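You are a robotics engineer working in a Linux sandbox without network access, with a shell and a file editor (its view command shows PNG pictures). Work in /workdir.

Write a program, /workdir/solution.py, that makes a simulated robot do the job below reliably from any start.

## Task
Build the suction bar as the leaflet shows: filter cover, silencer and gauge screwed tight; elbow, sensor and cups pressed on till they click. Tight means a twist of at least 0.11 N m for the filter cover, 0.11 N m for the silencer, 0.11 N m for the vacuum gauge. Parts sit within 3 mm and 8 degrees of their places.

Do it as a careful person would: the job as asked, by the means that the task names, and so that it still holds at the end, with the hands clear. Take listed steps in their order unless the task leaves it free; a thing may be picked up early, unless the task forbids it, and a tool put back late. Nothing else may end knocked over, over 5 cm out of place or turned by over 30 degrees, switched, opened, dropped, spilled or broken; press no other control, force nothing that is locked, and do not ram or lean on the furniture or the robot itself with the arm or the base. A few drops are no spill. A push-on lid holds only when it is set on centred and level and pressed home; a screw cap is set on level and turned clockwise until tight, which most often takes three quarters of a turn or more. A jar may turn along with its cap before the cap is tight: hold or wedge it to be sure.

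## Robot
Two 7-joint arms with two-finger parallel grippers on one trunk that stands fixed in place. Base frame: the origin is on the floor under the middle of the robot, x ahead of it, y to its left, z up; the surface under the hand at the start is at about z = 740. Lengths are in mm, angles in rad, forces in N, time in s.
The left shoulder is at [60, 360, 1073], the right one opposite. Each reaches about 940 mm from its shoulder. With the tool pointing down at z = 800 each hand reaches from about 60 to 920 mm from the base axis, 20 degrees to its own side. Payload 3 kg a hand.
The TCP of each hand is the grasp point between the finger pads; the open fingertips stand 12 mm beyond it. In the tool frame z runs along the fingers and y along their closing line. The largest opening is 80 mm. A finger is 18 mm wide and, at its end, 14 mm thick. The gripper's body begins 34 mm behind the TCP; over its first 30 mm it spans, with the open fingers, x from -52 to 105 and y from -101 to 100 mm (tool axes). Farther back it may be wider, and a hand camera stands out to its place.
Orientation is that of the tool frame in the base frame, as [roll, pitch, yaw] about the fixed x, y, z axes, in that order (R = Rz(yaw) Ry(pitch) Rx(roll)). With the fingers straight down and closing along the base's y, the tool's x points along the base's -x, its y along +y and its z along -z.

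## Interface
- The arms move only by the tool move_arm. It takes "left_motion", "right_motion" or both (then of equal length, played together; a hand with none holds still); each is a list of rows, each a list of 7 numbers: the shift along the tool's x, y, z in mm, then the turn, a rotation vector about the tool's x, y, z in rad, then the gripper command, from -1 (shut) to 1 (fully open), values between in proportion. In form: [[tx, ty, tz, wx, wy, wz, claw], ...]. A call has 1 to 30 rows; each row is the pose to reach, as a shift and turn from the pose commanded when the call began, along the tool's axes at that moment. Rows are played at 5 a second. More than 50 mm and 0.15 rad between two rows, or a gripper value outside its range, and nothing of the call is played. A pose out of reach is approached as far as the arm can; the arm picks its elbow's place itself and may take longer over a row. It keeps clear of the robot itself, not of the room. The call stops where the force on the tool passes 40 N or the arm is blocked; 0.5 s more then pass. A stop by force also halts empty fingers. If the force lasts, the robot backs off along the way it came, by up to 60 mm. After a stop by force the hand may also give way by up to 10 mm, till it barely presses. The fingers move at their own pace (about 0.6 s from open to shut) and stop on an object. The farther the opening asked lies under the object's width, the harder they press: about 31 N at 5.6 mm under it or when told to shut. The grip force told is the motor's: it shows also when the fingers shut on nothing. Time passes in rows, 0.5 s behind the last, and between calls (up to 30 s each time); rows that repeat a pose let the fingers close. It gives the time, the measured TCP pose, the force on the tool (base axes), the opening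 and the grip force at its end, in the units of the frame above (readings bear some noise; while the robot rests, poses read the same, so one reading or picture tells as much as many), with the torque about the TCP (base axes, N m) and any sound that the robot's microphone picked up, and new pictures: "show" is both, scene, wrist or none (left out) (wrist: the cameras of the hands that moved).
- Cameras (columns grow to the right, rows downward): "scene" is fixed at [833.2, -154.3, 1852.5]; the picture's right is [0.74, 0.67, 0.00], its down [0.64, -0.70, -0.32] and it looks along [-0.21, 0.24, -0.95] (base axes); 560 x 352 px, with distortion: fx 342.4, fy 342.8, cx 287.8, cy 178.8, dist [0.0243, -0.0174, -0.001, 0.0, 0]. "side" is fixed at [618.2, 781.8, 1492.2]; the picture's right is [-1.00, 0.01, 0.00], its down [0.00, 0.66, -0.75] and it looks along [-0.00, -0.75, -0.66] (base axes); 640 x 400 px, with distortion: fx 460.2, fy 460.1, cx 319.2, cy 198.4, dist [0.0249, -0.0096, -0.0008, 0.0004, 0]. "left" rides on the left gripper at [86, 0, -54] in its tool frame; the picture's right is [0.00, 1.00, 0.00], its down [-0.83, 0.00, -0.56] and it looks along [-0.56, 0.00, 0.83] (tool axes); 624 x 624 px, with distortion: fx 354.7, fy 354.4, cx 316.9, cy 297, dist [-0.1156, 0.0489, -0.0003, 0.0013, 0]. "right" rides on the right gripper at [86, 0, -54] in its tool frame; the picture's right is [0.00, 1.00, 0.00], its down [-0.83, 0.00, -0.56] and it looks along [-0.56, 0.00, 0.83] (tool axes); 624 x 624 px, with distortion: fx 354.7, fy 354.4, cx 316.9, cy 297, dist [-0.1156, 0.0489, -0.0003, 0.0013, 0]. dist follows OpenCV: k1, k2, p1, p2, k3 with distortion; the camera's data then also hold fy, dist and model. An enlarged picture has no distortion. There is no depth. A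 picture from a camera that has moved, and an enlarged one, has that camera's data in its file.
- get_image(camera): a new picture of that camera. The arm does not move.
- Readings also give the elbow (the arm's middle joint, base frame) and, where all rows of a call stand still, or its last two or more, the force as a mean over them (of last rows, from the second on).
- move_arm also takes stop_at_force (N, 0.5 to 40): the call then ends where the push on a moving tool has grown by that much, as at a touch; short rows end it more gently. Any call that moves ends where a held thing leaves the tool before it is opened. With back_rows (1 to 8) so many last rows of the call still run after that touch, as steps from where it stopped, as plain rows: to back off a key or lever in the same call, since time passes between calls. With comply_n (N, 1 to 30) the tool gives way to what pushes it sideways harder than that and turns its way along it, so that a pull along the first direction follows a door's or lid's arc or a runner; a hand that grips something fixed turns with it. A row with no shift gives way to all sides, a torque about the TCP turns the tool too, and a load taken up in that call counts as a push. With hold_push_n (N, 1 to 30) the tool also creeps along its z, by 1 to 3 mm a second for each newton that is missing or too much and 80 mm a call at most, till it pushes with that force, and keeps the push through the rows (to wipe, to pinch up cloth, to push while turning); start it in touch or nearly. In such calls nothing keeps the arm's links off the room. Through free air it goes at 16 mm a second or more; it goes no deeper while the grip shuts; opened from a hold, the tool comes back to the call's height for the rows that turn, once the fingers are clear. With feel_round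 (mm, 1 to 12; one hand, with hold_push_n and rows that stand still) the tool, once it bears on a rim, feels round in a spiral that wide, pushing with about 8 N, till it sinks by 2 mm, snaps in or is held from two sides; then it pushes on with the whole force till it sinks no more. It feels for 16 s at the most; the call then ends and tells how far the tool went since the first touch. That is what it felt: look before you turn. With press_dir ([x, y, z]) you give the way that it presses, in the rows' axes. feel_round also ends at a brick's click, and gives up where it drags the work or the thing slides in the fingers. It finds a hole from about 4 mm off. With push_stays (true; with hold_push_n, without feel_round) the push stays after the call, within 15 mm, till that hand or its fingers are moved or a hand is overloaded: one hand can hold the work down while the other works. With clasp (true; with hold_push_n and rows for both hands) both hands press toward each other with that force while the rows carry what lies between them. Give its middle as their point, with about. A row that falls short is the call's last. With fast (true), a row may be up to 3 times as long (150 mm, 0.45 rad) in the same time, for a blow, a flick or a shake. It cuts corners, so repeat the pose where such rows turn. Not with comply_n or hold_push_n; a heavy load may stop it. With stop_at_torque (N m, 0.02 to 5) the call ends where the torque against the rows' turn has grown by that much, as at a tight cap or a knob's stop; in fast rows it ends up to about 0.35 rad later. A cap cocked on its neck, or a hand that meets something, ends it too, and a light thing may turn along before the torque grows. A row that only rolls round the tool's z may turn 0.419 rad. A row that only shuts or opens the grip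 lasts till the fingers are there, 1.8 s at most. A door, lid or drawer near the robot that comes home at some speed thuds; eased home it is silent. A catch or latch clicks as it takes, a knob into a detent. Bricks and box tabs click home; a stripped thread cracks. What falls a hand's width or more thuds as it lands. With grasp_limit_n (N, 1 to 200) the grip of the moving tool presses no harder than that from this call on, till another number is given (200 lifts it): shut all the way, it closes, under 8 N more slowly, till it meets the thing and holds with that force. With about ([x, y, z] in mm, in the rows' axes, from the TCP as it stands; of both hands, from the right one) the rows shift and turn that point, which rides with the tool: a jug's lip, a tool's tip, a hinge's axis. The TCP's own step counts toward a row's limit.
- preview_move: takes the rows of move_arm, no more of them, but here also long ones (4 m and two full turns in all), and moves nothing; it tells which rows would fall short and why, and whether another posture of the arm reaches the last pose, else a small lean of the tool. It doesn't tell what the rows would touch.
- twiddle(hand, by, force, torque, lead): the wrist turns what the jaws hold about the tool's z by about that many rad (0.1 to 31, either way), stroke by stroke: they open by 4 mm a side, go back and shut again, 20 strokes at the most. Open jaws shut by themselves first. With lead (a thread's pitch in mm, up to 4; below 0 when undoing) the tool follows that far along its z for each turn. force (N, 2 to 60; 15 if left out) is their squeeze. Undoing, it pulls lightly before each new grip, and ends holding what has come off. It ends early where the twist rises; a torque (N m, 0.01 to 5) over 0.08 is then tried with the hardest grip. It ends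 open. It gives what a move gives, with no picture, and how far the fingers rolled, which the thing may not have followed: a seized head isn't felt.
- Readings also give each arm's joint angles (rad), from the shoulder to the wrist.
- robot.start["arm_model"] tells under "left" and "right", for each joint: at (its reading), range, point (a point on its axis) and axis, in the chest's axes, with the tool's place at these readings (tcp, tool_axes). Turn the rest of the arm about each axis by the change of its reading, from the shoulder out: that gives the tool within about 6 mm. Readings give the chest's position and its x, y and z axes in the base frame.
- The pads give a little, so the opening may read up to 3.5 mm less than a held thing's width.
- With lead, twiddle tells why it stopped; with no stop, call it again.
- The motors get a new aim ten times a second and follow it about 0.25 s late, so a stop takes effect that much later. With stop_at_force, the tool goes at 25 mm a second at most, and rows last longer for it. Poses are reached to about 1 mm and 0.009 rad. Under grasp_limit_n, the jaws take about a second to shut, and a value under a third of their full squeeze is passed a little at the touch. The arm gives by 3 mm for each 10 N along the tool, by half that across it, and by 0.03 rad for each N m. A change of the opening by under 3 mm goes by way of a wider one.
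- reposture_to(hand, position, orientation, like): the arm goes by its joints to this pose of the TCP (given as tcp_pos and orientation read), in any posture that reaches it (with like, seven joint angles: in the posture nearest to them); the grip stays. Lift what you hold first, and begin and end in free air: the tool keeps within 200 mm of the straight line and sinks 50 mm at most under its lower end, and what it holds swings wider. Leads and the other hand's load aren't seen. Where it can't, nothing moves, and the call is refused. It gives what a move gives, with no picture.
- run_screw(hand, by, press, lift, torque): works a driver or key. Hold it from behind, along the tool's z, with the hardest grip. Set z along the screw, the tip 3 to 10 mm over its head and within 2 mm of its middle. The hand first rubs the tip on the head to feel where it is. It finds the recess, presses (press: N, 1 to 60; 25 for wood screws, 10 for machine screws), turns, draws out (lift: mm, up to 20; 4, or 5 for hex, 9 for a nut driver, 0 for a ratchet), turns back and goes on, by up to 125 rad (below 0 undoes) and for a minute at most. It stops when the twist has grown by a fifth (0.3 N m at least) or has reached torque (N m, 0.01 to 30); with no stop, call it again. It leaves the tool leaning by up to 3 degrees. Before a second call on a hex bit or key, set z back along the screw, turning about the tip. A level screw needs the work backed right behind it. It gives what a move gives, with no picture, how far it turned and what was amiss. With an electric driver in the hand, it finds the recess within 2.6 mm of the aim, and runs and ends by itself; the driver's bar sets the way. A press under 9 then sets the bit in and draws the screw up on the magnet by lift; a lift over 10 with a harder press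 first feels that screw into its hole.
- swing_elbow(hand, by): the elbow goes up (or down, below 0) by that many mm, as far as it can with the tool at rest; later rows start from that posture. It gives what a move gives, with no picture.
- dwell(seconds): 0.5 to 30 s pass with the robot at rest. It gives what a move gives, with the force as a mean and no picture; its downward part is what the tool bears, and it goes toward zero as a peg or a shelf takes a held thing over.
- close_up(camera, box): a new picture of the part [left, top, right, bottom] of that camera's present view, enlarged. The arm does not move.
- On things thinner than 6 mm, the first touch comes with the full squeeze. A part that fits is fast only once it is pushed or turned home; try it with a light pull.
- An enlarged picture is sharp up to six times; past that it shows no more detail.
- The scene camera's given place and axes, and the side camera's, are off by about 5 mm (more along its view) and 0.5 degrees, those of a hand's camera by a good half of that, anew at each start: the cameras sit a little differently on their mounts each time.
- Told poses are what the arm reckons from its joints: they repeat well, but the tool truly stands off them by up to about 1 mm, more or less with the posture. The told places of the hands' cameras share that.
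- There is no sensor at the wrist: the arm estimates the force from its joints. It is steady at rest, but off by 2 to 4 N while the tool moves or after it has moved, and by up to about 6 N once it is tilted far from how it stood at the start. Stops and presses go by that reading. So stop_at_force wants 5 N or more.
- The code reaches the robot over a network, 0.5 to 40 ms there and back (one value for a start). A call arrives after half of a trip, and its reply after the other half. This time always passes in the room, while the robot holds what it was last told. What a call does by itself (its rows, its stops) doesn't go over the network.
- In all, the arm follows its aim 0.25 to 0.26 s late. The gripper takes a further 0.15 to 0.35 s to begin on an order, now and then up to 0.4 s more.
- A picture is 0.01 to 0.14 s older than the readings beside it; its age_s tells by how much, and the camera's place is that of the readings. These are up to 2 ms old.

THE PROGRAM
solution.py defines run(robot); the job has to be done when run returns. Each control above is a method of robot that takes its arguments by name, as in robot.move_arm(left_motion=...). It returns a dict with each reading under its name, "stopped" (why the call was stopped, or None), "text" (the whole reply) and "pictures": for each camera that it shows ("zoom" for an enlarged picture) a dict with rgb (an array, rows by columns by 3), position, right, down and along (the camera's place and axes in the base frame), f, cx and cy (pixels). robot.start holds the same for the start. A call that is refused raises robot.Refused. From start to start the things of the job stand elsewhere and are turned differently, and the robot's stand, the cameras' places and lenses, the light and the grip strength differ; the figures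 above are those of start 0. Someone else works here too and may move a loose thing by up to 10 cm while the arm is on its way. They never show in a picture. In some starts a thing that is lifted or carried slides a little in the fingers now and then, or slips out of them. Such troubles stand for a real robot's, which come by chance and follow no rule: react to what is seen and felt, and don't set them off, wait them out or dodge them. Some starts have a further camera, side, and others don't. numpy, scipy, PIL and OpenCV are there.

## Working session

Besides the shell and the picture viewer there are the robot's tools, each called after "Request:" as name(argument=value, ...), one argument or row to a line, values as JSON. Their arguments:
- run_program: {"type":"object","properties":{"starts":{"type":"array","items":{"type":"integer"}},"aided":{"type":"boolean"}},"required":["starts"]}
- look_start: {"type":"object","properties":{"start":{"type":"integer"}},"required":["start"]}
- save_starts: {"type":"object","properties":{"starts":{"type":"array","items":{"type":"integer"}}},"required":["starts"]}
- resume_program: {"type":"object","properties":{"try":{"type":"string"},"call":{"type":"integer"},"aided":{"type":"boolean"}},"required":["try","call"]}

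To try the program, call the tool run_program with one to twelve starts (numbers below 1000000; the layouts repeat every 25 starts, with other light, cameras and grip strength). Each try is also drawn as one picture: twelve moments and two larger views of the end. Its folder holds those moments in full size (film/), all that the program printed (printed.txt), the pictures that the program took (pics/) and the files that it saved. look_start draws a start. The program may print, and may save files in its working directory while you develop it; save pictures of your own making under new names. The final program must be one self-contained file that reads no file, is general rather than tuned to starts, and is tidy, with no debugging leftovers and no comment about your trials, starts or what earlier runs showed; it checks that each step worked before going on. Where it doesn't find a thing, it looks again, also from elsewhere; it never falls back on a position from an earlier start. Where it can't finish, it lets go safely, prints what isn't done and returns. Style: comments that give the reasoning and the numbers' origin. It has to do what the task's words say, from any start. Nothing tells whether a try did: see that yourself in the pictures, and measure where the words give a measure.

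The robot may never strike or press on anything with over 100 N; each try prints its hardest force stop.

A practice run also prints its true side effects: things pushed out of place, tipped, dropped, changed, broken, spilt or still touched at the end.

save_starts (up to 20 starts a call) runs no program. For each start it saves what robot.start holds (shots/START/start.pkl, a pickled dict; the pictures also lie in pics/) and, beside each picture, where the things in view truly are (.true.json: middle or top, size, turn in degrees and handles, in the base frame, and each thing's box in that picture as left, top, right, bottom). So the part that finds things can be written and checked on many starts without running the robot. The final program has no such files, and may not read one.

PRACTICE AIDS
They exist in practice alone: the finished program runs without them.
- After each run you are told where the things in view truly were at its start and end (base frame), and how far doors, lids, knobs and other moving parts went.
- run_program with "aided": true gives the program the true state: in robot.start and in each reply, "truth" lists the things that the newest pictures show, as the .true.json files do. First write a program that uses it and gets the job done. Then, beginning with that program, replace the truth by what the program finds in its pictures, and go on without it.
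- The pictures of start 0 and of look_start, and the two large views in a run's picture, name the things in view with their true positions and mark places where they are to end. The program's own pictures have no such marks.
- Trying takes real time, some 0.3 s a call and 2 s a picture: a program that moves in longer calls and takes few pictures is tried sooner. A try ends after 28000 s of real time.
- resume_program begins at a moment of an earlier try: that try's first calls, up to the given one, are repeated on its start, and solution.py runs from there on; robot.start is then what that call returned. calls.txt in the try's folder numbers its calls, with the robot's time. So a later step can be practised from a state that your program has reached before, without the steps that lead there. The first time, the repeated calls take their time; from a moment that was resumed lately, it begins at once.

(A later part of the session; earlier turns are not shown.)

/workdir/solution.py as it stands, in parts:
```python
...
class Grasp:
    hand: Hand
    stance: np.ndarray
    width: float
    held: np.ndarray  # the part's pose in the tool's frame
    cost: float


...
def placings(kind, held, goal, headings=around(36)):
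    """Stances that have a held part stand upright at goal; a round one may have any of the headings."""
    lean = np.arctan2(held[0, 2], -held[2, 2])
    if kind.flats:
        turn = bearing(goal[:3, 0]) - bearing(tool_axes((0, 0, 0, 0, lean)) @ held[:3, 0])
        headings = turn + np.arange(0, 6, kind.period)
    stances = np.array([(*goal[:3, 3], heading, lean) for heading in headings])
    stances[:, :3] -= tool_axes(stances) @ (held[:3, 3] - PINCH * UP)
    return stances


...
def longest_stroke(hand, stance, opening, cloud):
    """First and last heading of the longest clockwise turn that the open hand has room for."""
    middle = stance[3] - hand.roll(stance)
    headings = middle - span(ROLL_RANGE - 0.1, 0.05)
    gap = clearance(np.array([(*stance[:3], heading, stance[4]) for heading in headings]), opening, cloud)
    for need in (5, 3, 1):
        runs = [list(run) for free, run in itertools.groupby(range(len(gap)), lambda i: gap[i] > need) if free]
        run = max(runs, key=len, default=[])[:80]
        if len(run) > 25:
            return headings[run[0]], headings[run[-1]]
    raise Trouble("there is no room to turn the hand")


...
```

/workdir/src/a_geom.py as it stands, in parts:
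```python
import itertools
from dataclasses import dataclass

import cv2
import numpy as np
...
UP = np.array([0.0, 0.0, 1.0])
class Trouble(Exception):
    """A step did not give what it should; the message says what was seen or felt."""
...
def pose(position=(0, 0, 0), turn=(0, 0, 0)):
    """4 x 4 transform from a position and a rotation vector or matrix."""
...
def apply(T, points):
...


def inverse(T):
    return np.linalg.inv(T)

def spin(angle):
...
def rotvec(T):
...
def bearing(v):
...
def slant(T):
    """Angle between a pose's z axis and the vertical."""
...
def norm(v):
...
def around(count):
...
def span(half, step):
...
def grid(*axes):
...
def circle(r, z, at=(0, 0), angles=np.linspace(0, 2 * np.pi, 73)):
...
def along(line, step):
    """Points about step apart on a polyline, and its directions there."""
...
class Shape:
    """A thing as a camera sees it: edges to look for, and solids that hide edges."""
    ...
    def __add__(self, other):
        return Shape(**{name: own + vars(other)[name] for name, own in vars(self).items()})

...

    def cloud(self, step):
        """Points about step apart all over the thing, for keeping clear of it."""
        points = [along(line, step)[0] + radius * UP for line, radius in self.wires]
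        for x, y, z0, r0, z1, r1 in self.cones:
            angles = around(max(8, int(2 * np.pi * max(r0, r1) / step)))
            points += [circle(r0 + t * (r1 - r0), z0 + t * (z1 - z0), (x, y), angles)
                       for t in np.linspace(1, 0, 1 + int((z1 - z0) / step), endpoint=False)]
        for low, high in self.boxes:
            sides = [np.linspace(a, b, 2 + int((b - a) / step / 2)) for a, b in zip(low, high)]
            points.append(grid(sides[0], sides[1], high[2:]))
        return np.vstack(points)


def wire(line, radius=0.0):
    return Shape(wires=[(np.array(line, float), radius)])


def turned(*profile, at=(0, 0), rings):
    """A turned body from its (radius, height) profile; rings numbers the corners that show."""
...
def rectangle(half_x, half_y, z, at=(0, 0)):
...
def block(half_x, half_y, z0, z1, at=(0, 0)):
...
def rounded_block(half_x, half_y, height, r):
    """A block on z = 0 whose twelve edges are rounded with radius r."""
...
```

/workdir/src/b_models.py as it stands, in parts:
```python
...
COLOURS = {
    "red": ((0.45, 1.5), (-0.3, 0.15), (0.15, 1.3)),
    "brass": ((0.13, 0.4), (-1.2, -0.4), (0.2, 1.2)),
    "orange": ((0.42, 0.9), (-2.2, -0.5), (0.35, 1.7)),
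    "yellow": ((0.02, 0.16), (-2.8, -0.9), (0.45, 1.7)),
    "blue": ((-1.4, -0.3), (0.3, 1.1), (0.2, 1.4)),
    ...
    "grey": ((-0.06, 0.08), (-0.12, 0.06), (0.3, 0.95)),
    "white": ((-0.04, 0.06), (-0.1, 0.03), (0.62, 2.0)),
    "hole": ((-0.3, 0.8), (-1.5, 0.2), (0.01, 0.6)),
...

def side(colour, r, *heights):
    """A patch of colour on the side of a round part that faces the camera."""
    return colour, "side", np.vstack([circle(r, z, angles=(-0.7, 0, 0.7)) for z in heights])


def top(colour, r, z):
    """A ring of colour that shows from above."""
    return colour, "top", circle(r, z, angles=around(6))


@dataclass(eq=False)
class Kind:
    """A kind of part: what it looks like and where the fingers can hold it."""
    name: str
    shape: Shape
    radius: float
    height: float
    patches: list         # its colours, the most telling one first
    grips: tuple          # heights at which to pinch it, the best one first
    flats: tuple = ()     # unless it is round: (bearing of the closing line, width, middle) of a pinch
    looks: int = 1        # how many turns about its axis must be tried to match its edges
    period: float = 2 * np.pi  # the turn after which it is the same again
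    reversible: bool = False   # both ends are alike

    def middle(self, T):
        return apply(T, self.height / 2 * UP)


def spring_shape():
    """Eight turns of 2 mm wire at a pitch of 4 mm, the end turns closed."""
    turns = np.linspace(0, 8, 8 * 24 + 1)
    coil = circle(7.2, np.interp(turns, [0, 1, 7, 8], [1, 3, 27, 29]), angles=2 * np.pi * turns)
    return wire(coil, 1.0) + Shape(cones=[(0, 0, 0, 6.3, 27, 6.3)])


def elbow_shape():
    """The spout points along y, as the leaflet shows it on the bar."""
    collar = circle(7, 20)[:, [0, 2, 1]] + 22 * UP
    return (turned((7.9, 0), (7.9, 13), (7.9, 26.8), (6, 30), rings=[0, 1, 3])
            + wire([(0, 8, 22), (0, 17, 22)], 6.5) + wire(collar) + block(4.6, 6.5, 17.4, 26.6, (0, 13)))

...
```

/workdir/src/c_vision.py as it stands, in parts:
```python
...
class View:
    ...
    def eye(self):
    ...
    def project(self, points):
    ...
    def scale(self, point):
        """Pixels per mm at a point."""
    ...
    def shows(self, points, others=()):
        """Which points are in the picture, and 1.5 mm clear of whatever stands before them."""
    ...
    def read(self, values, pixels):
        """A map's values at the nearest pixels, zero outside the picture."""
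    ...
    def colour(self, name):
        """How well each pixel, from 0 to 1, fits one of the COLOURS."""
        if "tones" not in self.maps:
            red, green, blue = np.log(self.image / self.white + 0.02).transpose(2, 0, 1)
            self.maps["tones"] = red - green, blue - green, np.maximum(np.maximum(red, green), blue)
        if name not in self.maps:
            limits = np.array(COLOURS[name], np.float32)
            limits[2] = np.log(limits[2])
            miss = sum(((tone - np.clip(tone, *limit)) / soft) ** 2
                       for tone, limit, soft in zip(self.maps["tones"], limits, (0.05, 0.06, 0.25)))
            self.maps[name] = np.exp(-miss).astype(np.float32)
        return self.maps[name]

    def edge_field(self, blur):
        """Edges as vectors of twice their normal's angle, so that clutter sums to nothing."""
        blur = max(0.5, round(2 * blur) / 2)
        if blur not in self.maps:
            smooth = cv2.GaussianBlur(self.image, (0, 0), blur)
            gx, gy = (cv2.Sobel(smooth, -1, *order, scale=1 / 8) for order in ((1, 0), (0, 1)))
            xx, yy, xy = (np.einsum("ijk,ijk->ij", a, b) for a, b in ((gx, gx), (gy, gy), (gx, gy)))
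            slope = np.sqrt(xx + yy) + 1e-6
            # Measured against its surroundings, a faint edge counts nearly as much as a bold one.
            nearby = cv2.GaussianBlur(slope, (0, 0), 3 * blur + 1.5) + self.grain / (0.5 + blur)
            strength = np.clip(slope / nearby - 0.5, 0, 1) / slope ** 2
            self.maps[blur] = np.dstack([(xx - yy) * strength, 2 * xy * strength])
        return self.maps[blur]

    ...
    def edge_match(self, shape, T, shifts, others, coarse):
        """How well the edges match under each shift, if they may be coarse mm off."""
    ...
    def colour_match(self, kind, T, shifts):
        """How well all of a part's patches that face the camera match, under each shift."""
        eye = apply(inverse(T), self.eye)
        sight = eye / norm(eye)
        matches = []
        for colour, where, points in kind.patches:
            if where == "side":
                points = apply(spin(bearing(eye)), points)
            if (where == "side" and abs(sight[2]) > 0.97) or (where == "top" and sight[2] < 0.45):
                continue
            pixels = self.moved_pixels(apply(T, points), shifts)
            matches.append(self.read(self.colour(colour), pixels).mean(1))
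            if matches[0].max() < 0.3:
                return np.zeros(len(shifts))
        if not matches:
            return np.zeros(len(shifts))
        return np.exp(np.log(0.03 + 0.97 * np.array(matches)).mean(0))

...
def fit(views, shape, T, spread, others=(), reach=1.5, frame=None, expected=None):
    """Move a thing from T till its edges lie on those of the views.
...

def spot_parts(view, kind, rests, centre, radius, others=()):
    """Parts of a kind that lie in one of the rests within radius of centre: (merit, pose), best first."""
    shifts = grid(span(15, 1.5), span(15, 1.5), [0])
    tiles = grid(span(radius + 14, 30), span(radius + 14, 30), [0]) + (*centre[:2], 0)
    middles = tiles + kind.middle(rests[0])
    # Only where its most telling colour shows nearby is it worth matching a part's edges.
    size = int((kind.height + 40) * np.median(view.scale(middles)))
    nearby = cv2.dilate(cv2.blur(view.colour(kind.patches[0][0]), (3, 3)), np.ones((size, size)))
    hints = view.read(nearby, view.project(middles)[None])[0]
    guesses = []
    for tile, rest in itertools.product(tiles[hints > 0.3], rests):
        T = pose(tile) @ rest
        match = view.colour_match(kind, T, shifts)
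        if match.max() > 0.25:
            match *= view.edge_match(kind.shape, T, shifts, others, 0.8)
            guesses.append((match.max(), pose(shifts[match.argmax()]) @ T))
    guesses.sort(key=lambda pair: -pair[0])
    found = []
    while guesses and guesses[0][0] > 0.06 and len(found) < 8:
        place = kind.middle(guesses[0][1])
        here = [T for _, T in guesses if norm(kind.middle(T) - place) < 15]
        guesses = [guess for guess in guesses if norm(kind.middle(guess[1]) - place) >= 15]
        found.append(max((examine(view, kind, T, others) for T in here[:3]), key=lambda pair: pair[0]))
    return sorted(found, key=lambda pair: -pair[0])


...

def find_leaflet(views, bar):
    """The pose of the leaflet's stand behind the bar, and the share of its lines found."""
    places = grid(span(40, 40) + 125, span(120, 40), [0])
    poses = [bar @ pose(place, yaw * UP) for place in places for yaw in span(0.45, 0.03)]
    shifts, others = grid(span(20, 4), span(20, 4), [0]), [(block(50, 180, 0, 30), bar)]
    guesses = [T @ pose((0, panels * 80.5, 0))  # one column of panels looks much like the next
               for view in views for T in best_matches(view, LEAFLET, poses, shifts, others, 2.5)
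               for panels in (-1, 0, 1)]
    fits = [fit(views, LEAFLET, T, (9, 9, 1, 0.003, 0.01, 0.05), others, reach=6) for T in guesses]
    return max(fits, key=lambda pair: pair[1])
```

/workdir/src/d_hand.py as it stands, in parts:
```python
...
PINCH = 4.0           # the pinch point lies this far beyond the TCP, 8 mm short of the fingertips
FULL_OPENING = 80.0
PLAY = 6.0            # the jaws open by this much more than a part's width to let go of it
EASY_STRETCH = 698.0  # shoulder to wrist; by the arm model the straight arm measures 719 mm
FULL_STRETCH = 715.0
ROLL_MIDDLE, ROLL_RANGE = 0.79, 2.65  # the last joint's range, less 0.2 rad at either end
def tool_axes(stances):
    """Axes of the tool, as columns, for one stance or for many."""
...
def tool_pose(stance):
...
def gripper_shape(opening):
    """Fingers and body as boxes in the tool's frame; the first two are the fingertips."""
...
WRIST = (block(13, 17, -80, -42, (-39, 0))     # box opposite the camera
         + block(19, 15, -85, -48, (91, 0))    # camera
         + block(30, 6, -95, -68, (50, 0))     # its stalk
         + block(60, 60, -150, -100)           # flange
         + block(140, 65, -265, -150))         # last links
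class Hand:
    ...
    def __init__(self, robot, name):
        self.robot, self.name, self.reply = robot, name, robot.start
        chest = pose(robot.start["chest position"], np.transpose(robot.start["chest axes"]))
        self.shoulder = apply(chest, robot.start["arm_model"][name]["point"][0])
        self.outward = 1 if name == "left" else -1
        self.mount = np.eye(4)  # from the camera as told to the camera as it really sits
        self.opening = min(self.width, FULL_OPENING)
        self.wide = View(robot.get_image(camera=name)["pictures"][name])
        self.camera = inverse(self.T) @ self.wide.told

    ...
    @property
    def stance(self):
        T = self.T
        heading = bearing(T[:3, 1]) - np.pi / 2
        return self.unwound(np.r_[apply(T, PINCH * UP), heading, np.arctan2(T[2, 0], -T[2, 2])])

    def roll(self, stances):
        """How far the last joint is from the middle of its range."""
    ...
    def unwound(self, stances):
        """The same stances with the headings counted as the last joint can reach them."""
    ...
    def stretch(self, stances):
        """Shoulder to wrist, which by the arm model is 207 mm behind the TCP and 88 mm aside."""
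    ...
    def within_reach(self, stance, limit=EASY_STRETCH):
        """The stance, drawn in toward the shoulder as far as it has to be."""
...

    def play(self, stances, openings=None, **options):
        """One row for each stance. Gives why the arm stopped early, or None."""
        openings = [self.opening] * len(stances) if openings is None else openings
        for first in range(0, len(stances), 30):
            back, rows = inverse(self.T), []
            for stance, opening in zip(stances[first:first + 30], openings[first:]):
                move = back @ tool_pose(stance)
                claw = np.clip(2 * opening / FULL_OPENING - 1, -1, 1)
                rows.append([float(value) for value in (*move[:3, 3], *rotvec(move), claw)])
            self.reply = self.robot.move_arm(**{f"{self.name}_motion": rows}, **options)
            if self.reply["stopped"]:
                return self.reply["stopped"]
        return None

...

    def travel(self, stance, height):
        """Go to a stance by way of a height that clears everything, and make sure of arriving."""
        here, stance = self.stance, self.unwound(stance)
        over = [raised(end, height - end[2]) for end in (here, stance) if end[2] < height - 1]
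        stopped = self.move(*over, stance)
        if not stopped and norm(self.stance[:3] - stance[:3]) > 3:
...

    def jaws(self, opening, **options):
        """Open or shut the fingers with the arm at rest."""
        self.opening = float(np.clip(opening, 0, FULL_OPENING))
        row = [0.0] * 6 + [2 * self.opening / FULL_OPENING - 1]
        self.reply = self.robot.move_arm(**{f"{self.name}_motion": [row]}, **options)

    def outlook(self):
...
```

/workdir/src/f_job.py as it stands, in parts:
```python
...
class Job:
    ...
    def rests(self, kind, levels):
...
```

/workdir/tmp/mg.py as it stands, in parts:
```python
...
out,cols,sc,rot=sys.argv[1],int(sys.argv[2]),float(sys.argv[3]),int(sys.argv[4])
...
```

```bash
cd /workdir && python - <<'EOF'
s=open('src/b_models.py').read()
a=s.index('def side(colour'); b=s.index('@dataclass(eq=False)\nclass Seat')
new='''def side(colour, r, *heights):
    """A patch of colour on the side of a round part that faces the camera."""
    return colour, "side", np.vstack([circle(r, z, angles=(-0.7, 0, 0.7)) for z in heights])


def face(colour, r, z, where="top"):
    """A ring of colour that shows from the part's top, from its foot, or always."""
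    return colour, where, circle(r, z, angles=around(6))


def tipped(*degrees):
    """What points up, in a part's frame, when it is tipped about its y axis by each of the angles."""
    return [(np.sin(angle), 0, np.cos(angle)) for angle in np.radians(degrees)]


@dataclass
class Pinch:
    """A place where the pads can hold a part."""
    height: float
    width: float
    line: tuple = None   # the closing line in the part's frame; None where the part is round
    middle: float = 0.0  # how far along that line the middle lies off the axis


@dataclass(eq=False)
class Kind:
    """A kind of part: what it looks like, how it can be held and how it can lie."""
    name: str
    shape: Shape
    radius: float
    height: float
    patches: list              # its colours, the most telling one first
    pinches: list              # the best one first
    ups: list                  # what may point up, in its frame, after a fall
    looks: int = 1             # how many turns about its axis must be tried to match its edges
    period: float = 0.0        # where its turn matters: the turn after which it is the same again
    reversible: bool = False   # both ends are alike

    def middle(self, T):
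        return apply(T, self.height / 2 * UP)

    def lowest(self, T):
        return apply(T, self.shape.cloud)[:, 2].min()


def spring_shape():
    """Eight turns of 2 mm wire. The middle ones look all alike, so only the outline is used."""
    shape = Shape(walls=[(0, 0, 1.5, 7.95, 28, 7.95)], cones=[(0, 0, 0, 6.3, 27, 6.3)])
    for z0, z1 in ((1, 2.7), (26.7, 29)):
        shape += wire(circle(7.04, np.linspace(z0, z1, 73)), 0.97)
    return shape


def elbow_shape():
    """The spout points along y, as the leaflet shows it on the bar."""
    collar = circle(7, 20)[:, [0, 2, 1]] + 22 * UP
    return (turned((7.9, 0), (7.9, 13), (7.9, 26.8), (6, 30), rings=[0, 1, 3])
            + wire([(0, 8, 22), (0, 17, 22)], 6.5) + wire(collar) + block(4.6, 6.5, 17.4, 26.6, (0, 13)))


ACROSS, LENGTHWISE = (1, 0, 0), (0, 1, 0)
SPRING = Kind("spring", spring_shape(), 8.2, 30,
              [side("ribbed", 7, 7, 15, 23), face("ribbed", 5, 27, "always")],
              [Pinch(24.5, 16.4), Pinch(27, 16.4), Pinch(19, 16.4)], tipped(90), looks=4, reversible=True)
BUSH = Kind("bush", turned((10, 0), (10, 18), rings=[0, 1]), 10, 18,
            [side("brass", 10, 5, 13), face("brass", 8, 18), face("hole", 1.5, 18)],
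            [Pinch(13, 20), Pinch(15, 20)], tipped(90), reversible=True)
FILTER = Kind("filter", turned((10, 0), (10, 26), rings=[0, 1]) + wire(circle(4.8, 26)), 10, 26,
              [side("white", 10, 6, 13, 20), face("white", 7.5, 26), face("hole", 1, 26)],
              [Pinch(19, 20), Pinch(22, 20)], tipped(90), reversible=True)
CARTRIDGE = Kind("ejector cartridge",  # its lowest 12 mm are hidden both in its holder and in the bar
                 turned((6, 12), (6, 28.25), (6, 30), (6, 34.5), (4.8, 36), rings=[1, 2, 4])
                 + Shape(cones=[(0, 0, 0, 6, 12, 6)]), 6, 36,
                 [side("orange", 6, 20, 25), face("orange", 3, 36)],
                 [Pinch(28.5, 12), Pinch(31, 12), Pinch(22, 12)], tipped(90))
COVER = Kind("filter cover",
             turned((18.4, 0), (18.4, 11.75), (17.5, 11.75), (17.5, 40.9), rings=[0, 2, 3]), 17.5, 42,
             [side("pale blue", 17.5, 26, 35), face("pale blue", 10, 42), side("black", 18.4, 5)],
             [Pinch(33, 35), Pinch(36, 35), Pinch(23, 35)], tipped(91.5, 180))
SILENCER = Kind("silencer",
                turned((14.9, 0), (14.9, 35.85), (13, 38), rings=[0, 1]) + wire(circle(10, 38.15)), 15, 38,
                [side("black", 15, 8, 18, 28), face("grey", 6, 38), face("black", 12.5, 38)],
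                [Pinch(28, 30), Pinch(31, 30), Pinch(20, 30)], tipped(90, 180))
GAUGE = Kind("gauge",
             turned((9, 0), (9, 14), (20, 14.9), (20, 30.9), (17.8, 32.2), rings=[0, 2, 3, 4]), 20, 32,
             [face("white", 10, 32), face("hole", 0.5, 33), side("grey", 20, 23)],
             [Pinch(28, 40), Pinch(23, 40)], tipped(53.5, 90, 180))
SENSOR = Kind("sensor", rounded_block(11, 15, 31.8, 1.5) + wire(rectangle(8, 12, 32.05)), 15, 32,
              [side("yellow", 11, 8, 16), face("black", 5.5, 32)],
              [Pinch(z, width, line) for z in (26, 29, 18) for width, line in ((30, LENGTHWISE), (22, ACROSS))],
              [*tipped(90, 180), LENGTHWISE], looks=12, period=np.pi)
ELBOW = Kind("elbow", elbow_shape(), 8, 30,
             [side("brass", 8, 3, 8), side("black", 7, 26), ("blue", "always", np.array([(0, 19, 26.5)]))],
             [Pinch(22, 16, ACROSS), Pinch(25, 16, ACROSS), Pinch(27.5, 16, ACROSS), Pinch(22, 28, LENGTHWISE, 6)],
             [*tipped(90, -90, 180), (0, -0.78, 0.62)], looks=24, period=2 * np.pi)
CUP = Kind("cup",
           turned((11, 0), (11, 15), (19.9, 18.9), (13, 22), (26, 32.9), (26, 34.9), rings=[0, 2, 4, 5]),
           26, 35, [side("blue", 12, 20, 30), face("blue", 22, 34)],
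           [Pinch(33, 52), Pinch(6, 22)], tipped(65.5, 180))


'''
s=s[:a]+new+s[b:]
s=s.replace('''    "white":''','''    "steel": ((-0.08, 0.15), (-0.12, 0.08), (0.25, 1.8)),
    "white":''')
open('src/b_models.py','w').write(s)

s=open('src/a_geom.py').read()
a=s.index('    def cloud(self, step):'); b=s.index('def wire(')
s=s[:a]+'''    @cached_property
    def cloud(self):
        """Points about 5 mm apart all over the thing, for keeping clear of it."""
        points = [along(line, 5)[0] + radius * way
                  for line, radius in self.wires for way in np.r_[np.eye(3), -np.eye(3)][:6 if radius else 1]]
        for x, y, z0, r0, z1, r1 in {*self.cones, *self.walls}:
            angles = around(4 * max(3, int(max(r0, r1) / 3)))
            points += [circle(r0 + t * (r1 - r0), z0 + t * (z1 - z0), (x, y), angles)
                       for t in np.linspace(0, 1, 2 + int((z1 - z0) / 7))]
        for low, high in self.boxes:
            sides = [np.linspace(a, b, 2 + int((b - a) / 10)) for a, b in zip(low, high)]
            points.append(grid(sides[0], sides[1], high[2:]))
        return np.vstack(points)


'''+s[b:]
s=s.replace('''        return Shape(**{name: own + vars(other)[name] for name, own in vars(self).items()})''','''        return Shape(self.wires + other.wires, self.walls + other.walls,
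                     self.cones + other.cones, self.boxes + other.boxes)''')
s=s.replace("from dataclasses import dataclass\n","from dataclasses import dataclass\nfrom functools import cached_property\n")
open('src/a_geom.py','w').write(s)

s=open('src/c_vision.py').read()
s=s.replace('''        """How well each pixel, from 0 to 1, fits one of the COLOURS."""
''','''        """How well each pixel, from 0 to 1, fits one of the COLOURS."""
        if name == "ribbed":
            return self.ribbed
''')
s=s.replace('''    def edge_field(self''','''    @cached_property
    def busy(self):
        """From 0 to 1, how much the brightness ripples within a millimetre or two."""
        grey, mm = self.image.mean(2), self.focal[0] / 200
        mean = cv2.GaussianBlur(grey, (0, 0), 1 + 0.8 * mm)
        return cv2.GaussianBlur(np.minimum(np.abs(grey - mean) / (0.06 * mean + self.grain), 1), (0, 0), 1 + mm)

    @cached_property
    def ribbed(self):
        """A spring has no colour of its own, but it ripples all over."""
        steel = cv2.GaussianBlur(self.colour("steel"), (0, 0), 1 + self.focal[0] / 200)
        return np.clip(2.5 * self.busy - 0.9, 0, 1) * steel

    def edge_field(self''')
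s=s.replace('''        sight = eye / norm(eye)
        matches = []''','''        steep = (eye[2] - kind.height / 2) / norm(eye - kind.height / 2 * UP)
        in_sight = {"side": abs(steep) < 0.97, "top": steep > 0.45, "foot": steep < -0.45, "always": True}
        matches = []''')
s=s.replace('''            if (where == "side" and abs(sight[2]) > 0.97) or (where == "top" and sight[2] < 0.45):
''','''            if not in_sight[where]:
''')
a=s.index('def spot_parts'); b=s.index('def find_leaflet')
s=s[:a]+'''def rests(kind, fallen):
    """Poses in which a part rests on z = 0 with its middle over the origin."""
    poses = [spin(turn) for turn in np.arange(kind.looks) * (kind.period or 2 * np.pi) / kind.looks]
    for up in kind.ups if fallen else ():
        T = pose(turn=(0, -np.arccos(up[2]), 0)) @ spin(-np.arctan2(up[1], up[0]))
        T = pose((*-kind.middle(T)[:2], -kind.lowest(T))) @ T
        poses += [spin(turn) @ T for turn in around(24 if kind.period or up[2] > -0.9 else 1)]
    return poses


def spot_parts(view, kind, poses, centre, radius, levels, others):
    """Parts of a kind within about radius of centre, as (merit, pose), the best first.

    poses are the rests to try, and levels(point) the heights on which a part may rest there.
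    """
    shifts = grid(span(15, 1.5), span(15, 1.5), [0])
    tiles = grid(span(radius + 14, 30), span(radius + 14, 30), [0]) + (*centre[:2], 0)
    tiles[:, 2] = [np.mean(levels(tile)) for tile in tiles]
    middles = tiles + kind.middle(poses[-1])
    # Only near an edge and near its most telling colour is it worth matching a part.
    nearby = np.ones([int(50 * np.median(view.scale(middles)))] * 2)
    hints = np.minimum(cv2.dilate(cv2.blur(view.colour(kind.patches[0][0]), (3, 3)), nearby),
                       cv2.dilate(view.busy, nearby))
    guesses = []
    for tile, rest in itertools.product(tiles[view.read(hints, view.project(middles)[None])[0] > 0.35], poses):
        T = pose(tile) @ rest
        match = view.colour_match(kind, T, shifts)
        likely = np.flatnonzero(match > 0.25)
        if len(likely):
            match = match[likely] * view.edge_match(kind.shape, T, shifts[likely], (), 0.8)
            guesses.append((match.max(), pose(shifts[likely[match.argmax()]]) @ T))
    guesses.sort(key=lambda pair: -pair[0])
    found = []
    while guesses and guesses[0][0] > 0.06 and len(found) < 6:
        place = kind.middle(guesses[0][1])
        here = [T for _, T in guesses if norm(kind.middle(T) - place) < 15][:2 + len(poses) // 6]
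        guesses = [guess for guess in guesses if norm(kind.middle(guess[1]) - place) >= 15]
        # Along the line of sight, a part's size tells on which level it rests.
        sight = (view.eye - place) / (view.eye - place)[2]
        fits = [examine(view, kind, pose(sight * (level - kind.lowest(T))) @ T, others)
                for T in here for level in levels(place)]
        found.append(max(fits, key=lambda pair: pair[0]))
    return sorted(found, key=lambda pair: -pair[0])


def examine(view, kind, T, others, spread=(3, 3, 0.1, 0.002, 0.002, 0.3)):
    """Fit a part near T. Gives a merit from 0 to 1, for its colours and edges, and its pose."""
    T, quality = fit([view], kind.shape, T, spread, others, frame=pose(kind.middle(T)))
    shown = min(1, view.shows(apply(T, kind.shape.cloud), others).mean() / 0.6)
    still = np.zeros((1, 3))
    edges = max(0, view.edge_match(kind.shape, T, still, others, 0.4)[0])
    return view.colour_match(kind, T, still)[0] * np.sqrt(quality * edges) * shown, T


'''+s[b:]
open('src/c_vision.py','w').write(s)

s=open('src/d_hand.py').read()
a=s.index('    def play(self'); b=s.index('    def travel(self')
s=s[:a]+'''    def send(self, moves, **options):
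        """Play rows of shift and turn from the commanded pose. Gives why the arm stopped early, or None."""
        claw = np.clip(2 * self.opening / FULL_OPENING - 1, -1, 1)
        rows = [[float(value) for value in (*move, claw)] for move in moves]
        self.reply = self.robot.move_arm(**{f"{self.name}_motion": rows}, **options)
        # The commanded pose isn't told, so it is kept count of. A stop sets it to the measured
        # one; in free air that one scatters round it by 0.3 mm, which is averaged out.
        self.aim = self.aim @ pose(moves[-1][:3], moves[-1][3:])
        miss = inverse(self.aim) @ self.T
        free = np.any(moves) and not options
        if self.reply["stopped"] or (free and norm(miss[:3, 3]) > 1.6):
            self.aim = self.T
        elif free:
            self.aim = self.aim @ pose(miss[:3, 3] / 3, rotvec(miss) / 3)
        return self.reply["stopped"]

    def move(self, *stances, pace=45.0, **options):
        """Go through the stances in straight lines, pace mm to a row."""
        rows, start = [], self.stance_of(self.aim)
        for number, end in enumerate(stances):
            way = end - start
            # A row may turn 0.15 rad; a repeated row keeps the arm from cutting a corner.
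            count = int(max(norm(way[:3]) / pace, norm(way[3:]) / 0.135)) + 1
            rows += rows[-1:] * (number > 0)
            rows += [self.within_reach(start + way * (i + 1) / count, FULL_STRETCH + 2) for i in range(count)]
            start = end
        for first in range(0, len(rows), 30):
            moves = [inverse(self.aim) @ tool_pose(row) for row in rows[first:first + 30]]
            if self.send([np.r_[move[:3, 3], rotvec(move)] for move in moves], **options):
                break
        return self.reply["stopped"]

    def roll_to(self, stance, pace=0.4, **options):
        """Go to an upright stance by rolling about the tool's axis alone, which allows longer rows."""
        turn = self.stance_of(self.aim)[3] - stance[3]
        end = np.r_[(inverse(self.aim) @ tool_pose(stance))[:3, 3], 0, 0, turn]
        count = min(30, int(abs(turn) / pace) + 1)
        return self.send([end * (i + 1) / count for i in range(count)], **options)

'''+s[b:]
s=s.replace('''    def stance(self):
        T = self.T
''','''    def stance(self):
        return self.stance_of(self.T)

    def stance_of(self, T):
''')
s=s.replace('''        self.opening = float(np.clip(opening, 0, FULL_OPENING))
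        row = [0.0] * 6 + [2 * self.opening / FULL_OPENING - 1]
        self.reply = self.robot.move_arm(**{f"{self.name}_motion": [row]}, **options)
''','''        self.opening = opening
        self.send([np.zeros(6)], **options)
''')
s=s.replace('''        self.opening = min(self.width, FULL_OPENING)
''','''        self.opening = FULL_OPENING
        self.aim = self.T
''').replace("PLAY = 6.0 ","PLAY = 7.0 ")
open('src/d_hand.py','w').write(s)
EOF
cat > src/e_plan.py <<'EOF'
# ------------------------------------------------------------------ planning

LEANS = np.radians([0, 6, 12, 18, 24, 30, 36, 42, 48, -8, -16, -22, -26, -30])
APPROACH = 14.0  # the jaws come down open by this much more than a part's width


@dataclass(eq=False)
class Part:
    kind: Kind
    T: np.ndarray  # its pose as last seen

    @property
    def middle(self):
        return self.kind.middle(self.T)

    @property
    def upright(self):
        return slant(self.T) < 0.25


@dataclass
class Grasp:
    hand: Hand
    part: Part
    stance: np.ndarray
    width: float
    held: np.ndarray  # the part's pose in the tool's frame
    cost: float

    @property
    def carried(self):
        return self.hand.T @ self.held


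@dataclass
class Obstacles:
    """What the hand has to keep clear of: points on the things, and the level of the trays."""
    cloud: np.ndarray
    floor: float

    def clearance(self, stances, opening):
        """The narrowest gap that the hand leaves in each of the stances."""
        axes, pinches = tool_axes(stances), stances[:, :3]
        reach = 150 + norm(pinches[:, :2] - pinches[0, :2]).max()
        near = (norm(self.cloud[:, :2] - pinches[0, :2]) < reach) & (self.cloud[:, 2] > pinches[0, 2] - 35)
        local = ((self.cloud[near] - pinches[:, None]) @ axes + PINCH * UP).astype(np.float32)
        local = np.ascontiguousarray(local.transpose(2, 0, 1))
        gap = np.full(len(stances), 50.0)
        for low, high in np.float32((gripper_shape(opening) + WRIST).boxes):
            middle, half = (low + high) / 2, (high - low) / 2
            outside = (np.abs(local - middle[:, None, None]) - half[:, None, None]).max(0)
            gap = np.minimum(gap, outside.min(1, initial=50))
            if high[2] < -30:  # only the fingers may go down to the trays and the table
                lowest = pinches[:, 2] + axes[:, 2] @ (middle - PINCH * UP) - np.abs(axes[:, 2]) @ half
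                gap = np.minimum(gap, lowest - self.floor)
        return gap


def easiest(hand, choices, opening, obstacles, after):
    """Of (cost, stances) choices, the stance with most room and least strain: (its cost, it), or (inf, None)."""
    best = np.inf, None
    for cost, stances in choices:
        stances = hand.unwound(stances)
        stances = stances[(hand.stretch(stances) < FULL_STRETCH) & (np.abs(hand.roll(stances)) < ROLL_RANGE)]
        if len(stances) and cost < best[0]:
            gap = obstacles.clearance(stances, opening)
            cost = (cost + ((hand.stretch(stances) - EASY_STRETCH).clip(0) / 8) ** 2
                    + ((10 - gap).clip(0) / 3) ** 2 + (stances[:, 4] / 0.45) ** 2
                    + 0.2 * np.abs(hand.roll(stances) - hand.roll(after)))
            cost[gap < 0] = np.inf
            if cost.min() < best[0]:
                best = cost.min(), stances[cost.argmin()]
    return best


def takings(kind, T):
    """Ways to pinch a part at T: (cost, width, stances that all hold it alike)."""
    on_end, floor = abs(T[2, 2]) > 0.97, kind.lowest(T)
    for rank, pinch in enumerate([*kind.pinches, Pinch(kind.height / 2, kind.height, UP)]):
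        across = np.cross(T[:3, 2], UP) if pinch.line is None else T[:3, :3] @ pinch.line
        point = apply(T, pinch.height * UP) + pinch.middle * across
        if abs(across[2]) > 0.25 or (T[2, 2] > 0.97 and pinch.height < kind.height / 2):
            continue
        families = [around(36)] if on_end and pinch.line is None else bearing(across) + [[-np.pi / 2], [np.pi / 2]]
        for lean, headings, aside in itertools.product(LEANS, families, [0] if on_end else [0, -5, 5]):
            # The corner of a fingertip, 8 mm on and 9 mm aside, has to stay over what the part lies on.
            rise = max(0, floor + 8 * np.cos(lean) + 9 * abs(np.sin(lean)) + 1 - point[2])
            if rise < 7:
                place = point + rise * UP + aside * np.cross(across, UP)
                yield rank + abs(aside) / 2, pinch.width, np.array([(*place, heading, lean) for heading in headings])


def upright_lean(held):
    """The lean at which a held part is upright."""
    return np.arctan2(held[0, 2], -held[2, 2])


def placings(kind, held, goal, headings=around(36)):
    """Stances that have a held part stand upright at goal; a round one may have any of the headings."""
    lean = upright_lean(held)
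    if kind.period:
        turn = bearing(goal[:3, 0]) - bearing(tool_axes((0, 0, 0, 0, lean)) @ held[:3, 0])
        headings = turn + np.arange(0, 6, kind.period)
    stances = np.array([(*goal[:3, 3], heading, lean) for heading in headings])
    stances[:, :3] -= tool_axes(stances) @ (held[:3, 3] - PINCH * UP)
    return stances


def onto_seat(seat, bar):
    """A destination: for a part as it is held, the (cost, stances) that put it on a seat."""
    def choices(held):
        # A part can be screwed only if the tool's axis is its own.
        if abs(held[1, 2]) < 0.2 and abs(upright_lean(held)) < (0.07 if seat.joint == "screw" else 1.2):
            yield 0, placings(seat.kind, held, bar @ pose((*seat.at, seat.home + seat.drop)))
    return choices


def onto_spots(part, spots):
    """A destination: one of some free spots, with the part as nearly upright as the hand can turn it."""
    kind, tilt = part.kind, slant(part.T)

    def choices(held, taken):
        lean = upright_lean(held)
        # Let go at up to 14 degrees, every part falls back on its foot; one on its head is laid on its side.
        tilts = [(0, 0), (2, 0.12), (6, 0.24)] + [(10, 1.57), (12, 1.75)] * (tilt > 2.5)
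        leans = [(cost, lean - np.sign(lean) * rest) for cost, rest in tilts if abs(held[1, 2]) < 0.2]
        for (cost, lean), (more, spot) in itertools.product([*leans, (40, taken)], spots):
            T = tool_pose(np.array([0, 0, 0, 0, lean])) @ held
            height = -kind.lowest(T)
            if height > 8 * np.cos(lean) + 9 * abs(np.sin(lean)) and -0.8 < lean < 1.15:
                yield cost + more, np.array([(*spot + height * UP, heading, lean) for heading in around(18)])
    return choices


def plan_grasp(hand, part, destination, obstacles):
    """The grasp that best suits both taking a part and setting it down at a destination, or None."""
    kind, options = part.kind, []
    turned_over = [part.T @ pose(kind.height * UP, (np.pi, 0, 0))] * (kind.reversible and not part.upright)
    for T in [part.T, *turned_over]:
        for cost, width, stances in takings(kind, T):
            held = inverse(tool_pose(stances[0])) @ T
            if apply(held, kind.shape.cloud)[:, 2].min() > -31:  # clear of the gripper's body
                cost, stance = easiest(hand, [(cost, stances)], width + APPROACH, obstacles, hand.stance)
                options.append((cost, width, stances, T, held))
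    best, limit = None, np.inf
    for cost, width, stances, T, held in sorted(options, key=lambda option: option[0]):
        if cost < limit:
            more, there = easiest(hand, destination(held, stances[0, 4]), width + PLAY, obstacles, hand.stance)
            if cost + more < limit:
                limit = cost + more
                _, stance = easiest(hand, [(0, stances)], width + APPROACH, obstacles, there)
                best = Grasp(hand, part, stance, width, inverse(tool_pose(stance)) @ T, limit)
    return best


def longest_stroke(hand, stance, opening, obstacles):
    """First and last heading of the longest clockwise turn that the open hand has room for."""
    headings = stance[3] - hand.roll(stance) - span(ROLL_RANGE - 0.1, 0.05)
    gap = obstacles.clearance(np.array([(*stance[:3], heading, 0) for heading in headings]), opening)
    for need in (5, 3, 1):
        runs = [list(run) for free, run in itertools.groupby(range(len(gap)), lambda i: gap[i] > need) if free]
        run = max(runs, key=len, default=[])
        if len(run) > 25:
            return headings[run[0]], headings[run[-1]]
    raise Trouble("there is no room to turn the hand")
EOF
sed -i 's/    def choices(held):/    def choices(held, _):/' src/e_plan.py; python tmp/mg.py tmp/a.png 5 0.5 0 runs/011_start22/o157* runs/011_start22/o163* runs/011_start22/o170* runs/011_start22/o175* runs/011_start22/o177* runs/011_start22/o184* runs/011_start22/o183* runs/011_start22/o143* runs/011_start22/o150* runs/011_start22/o136*
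```

```text
(no output)
```

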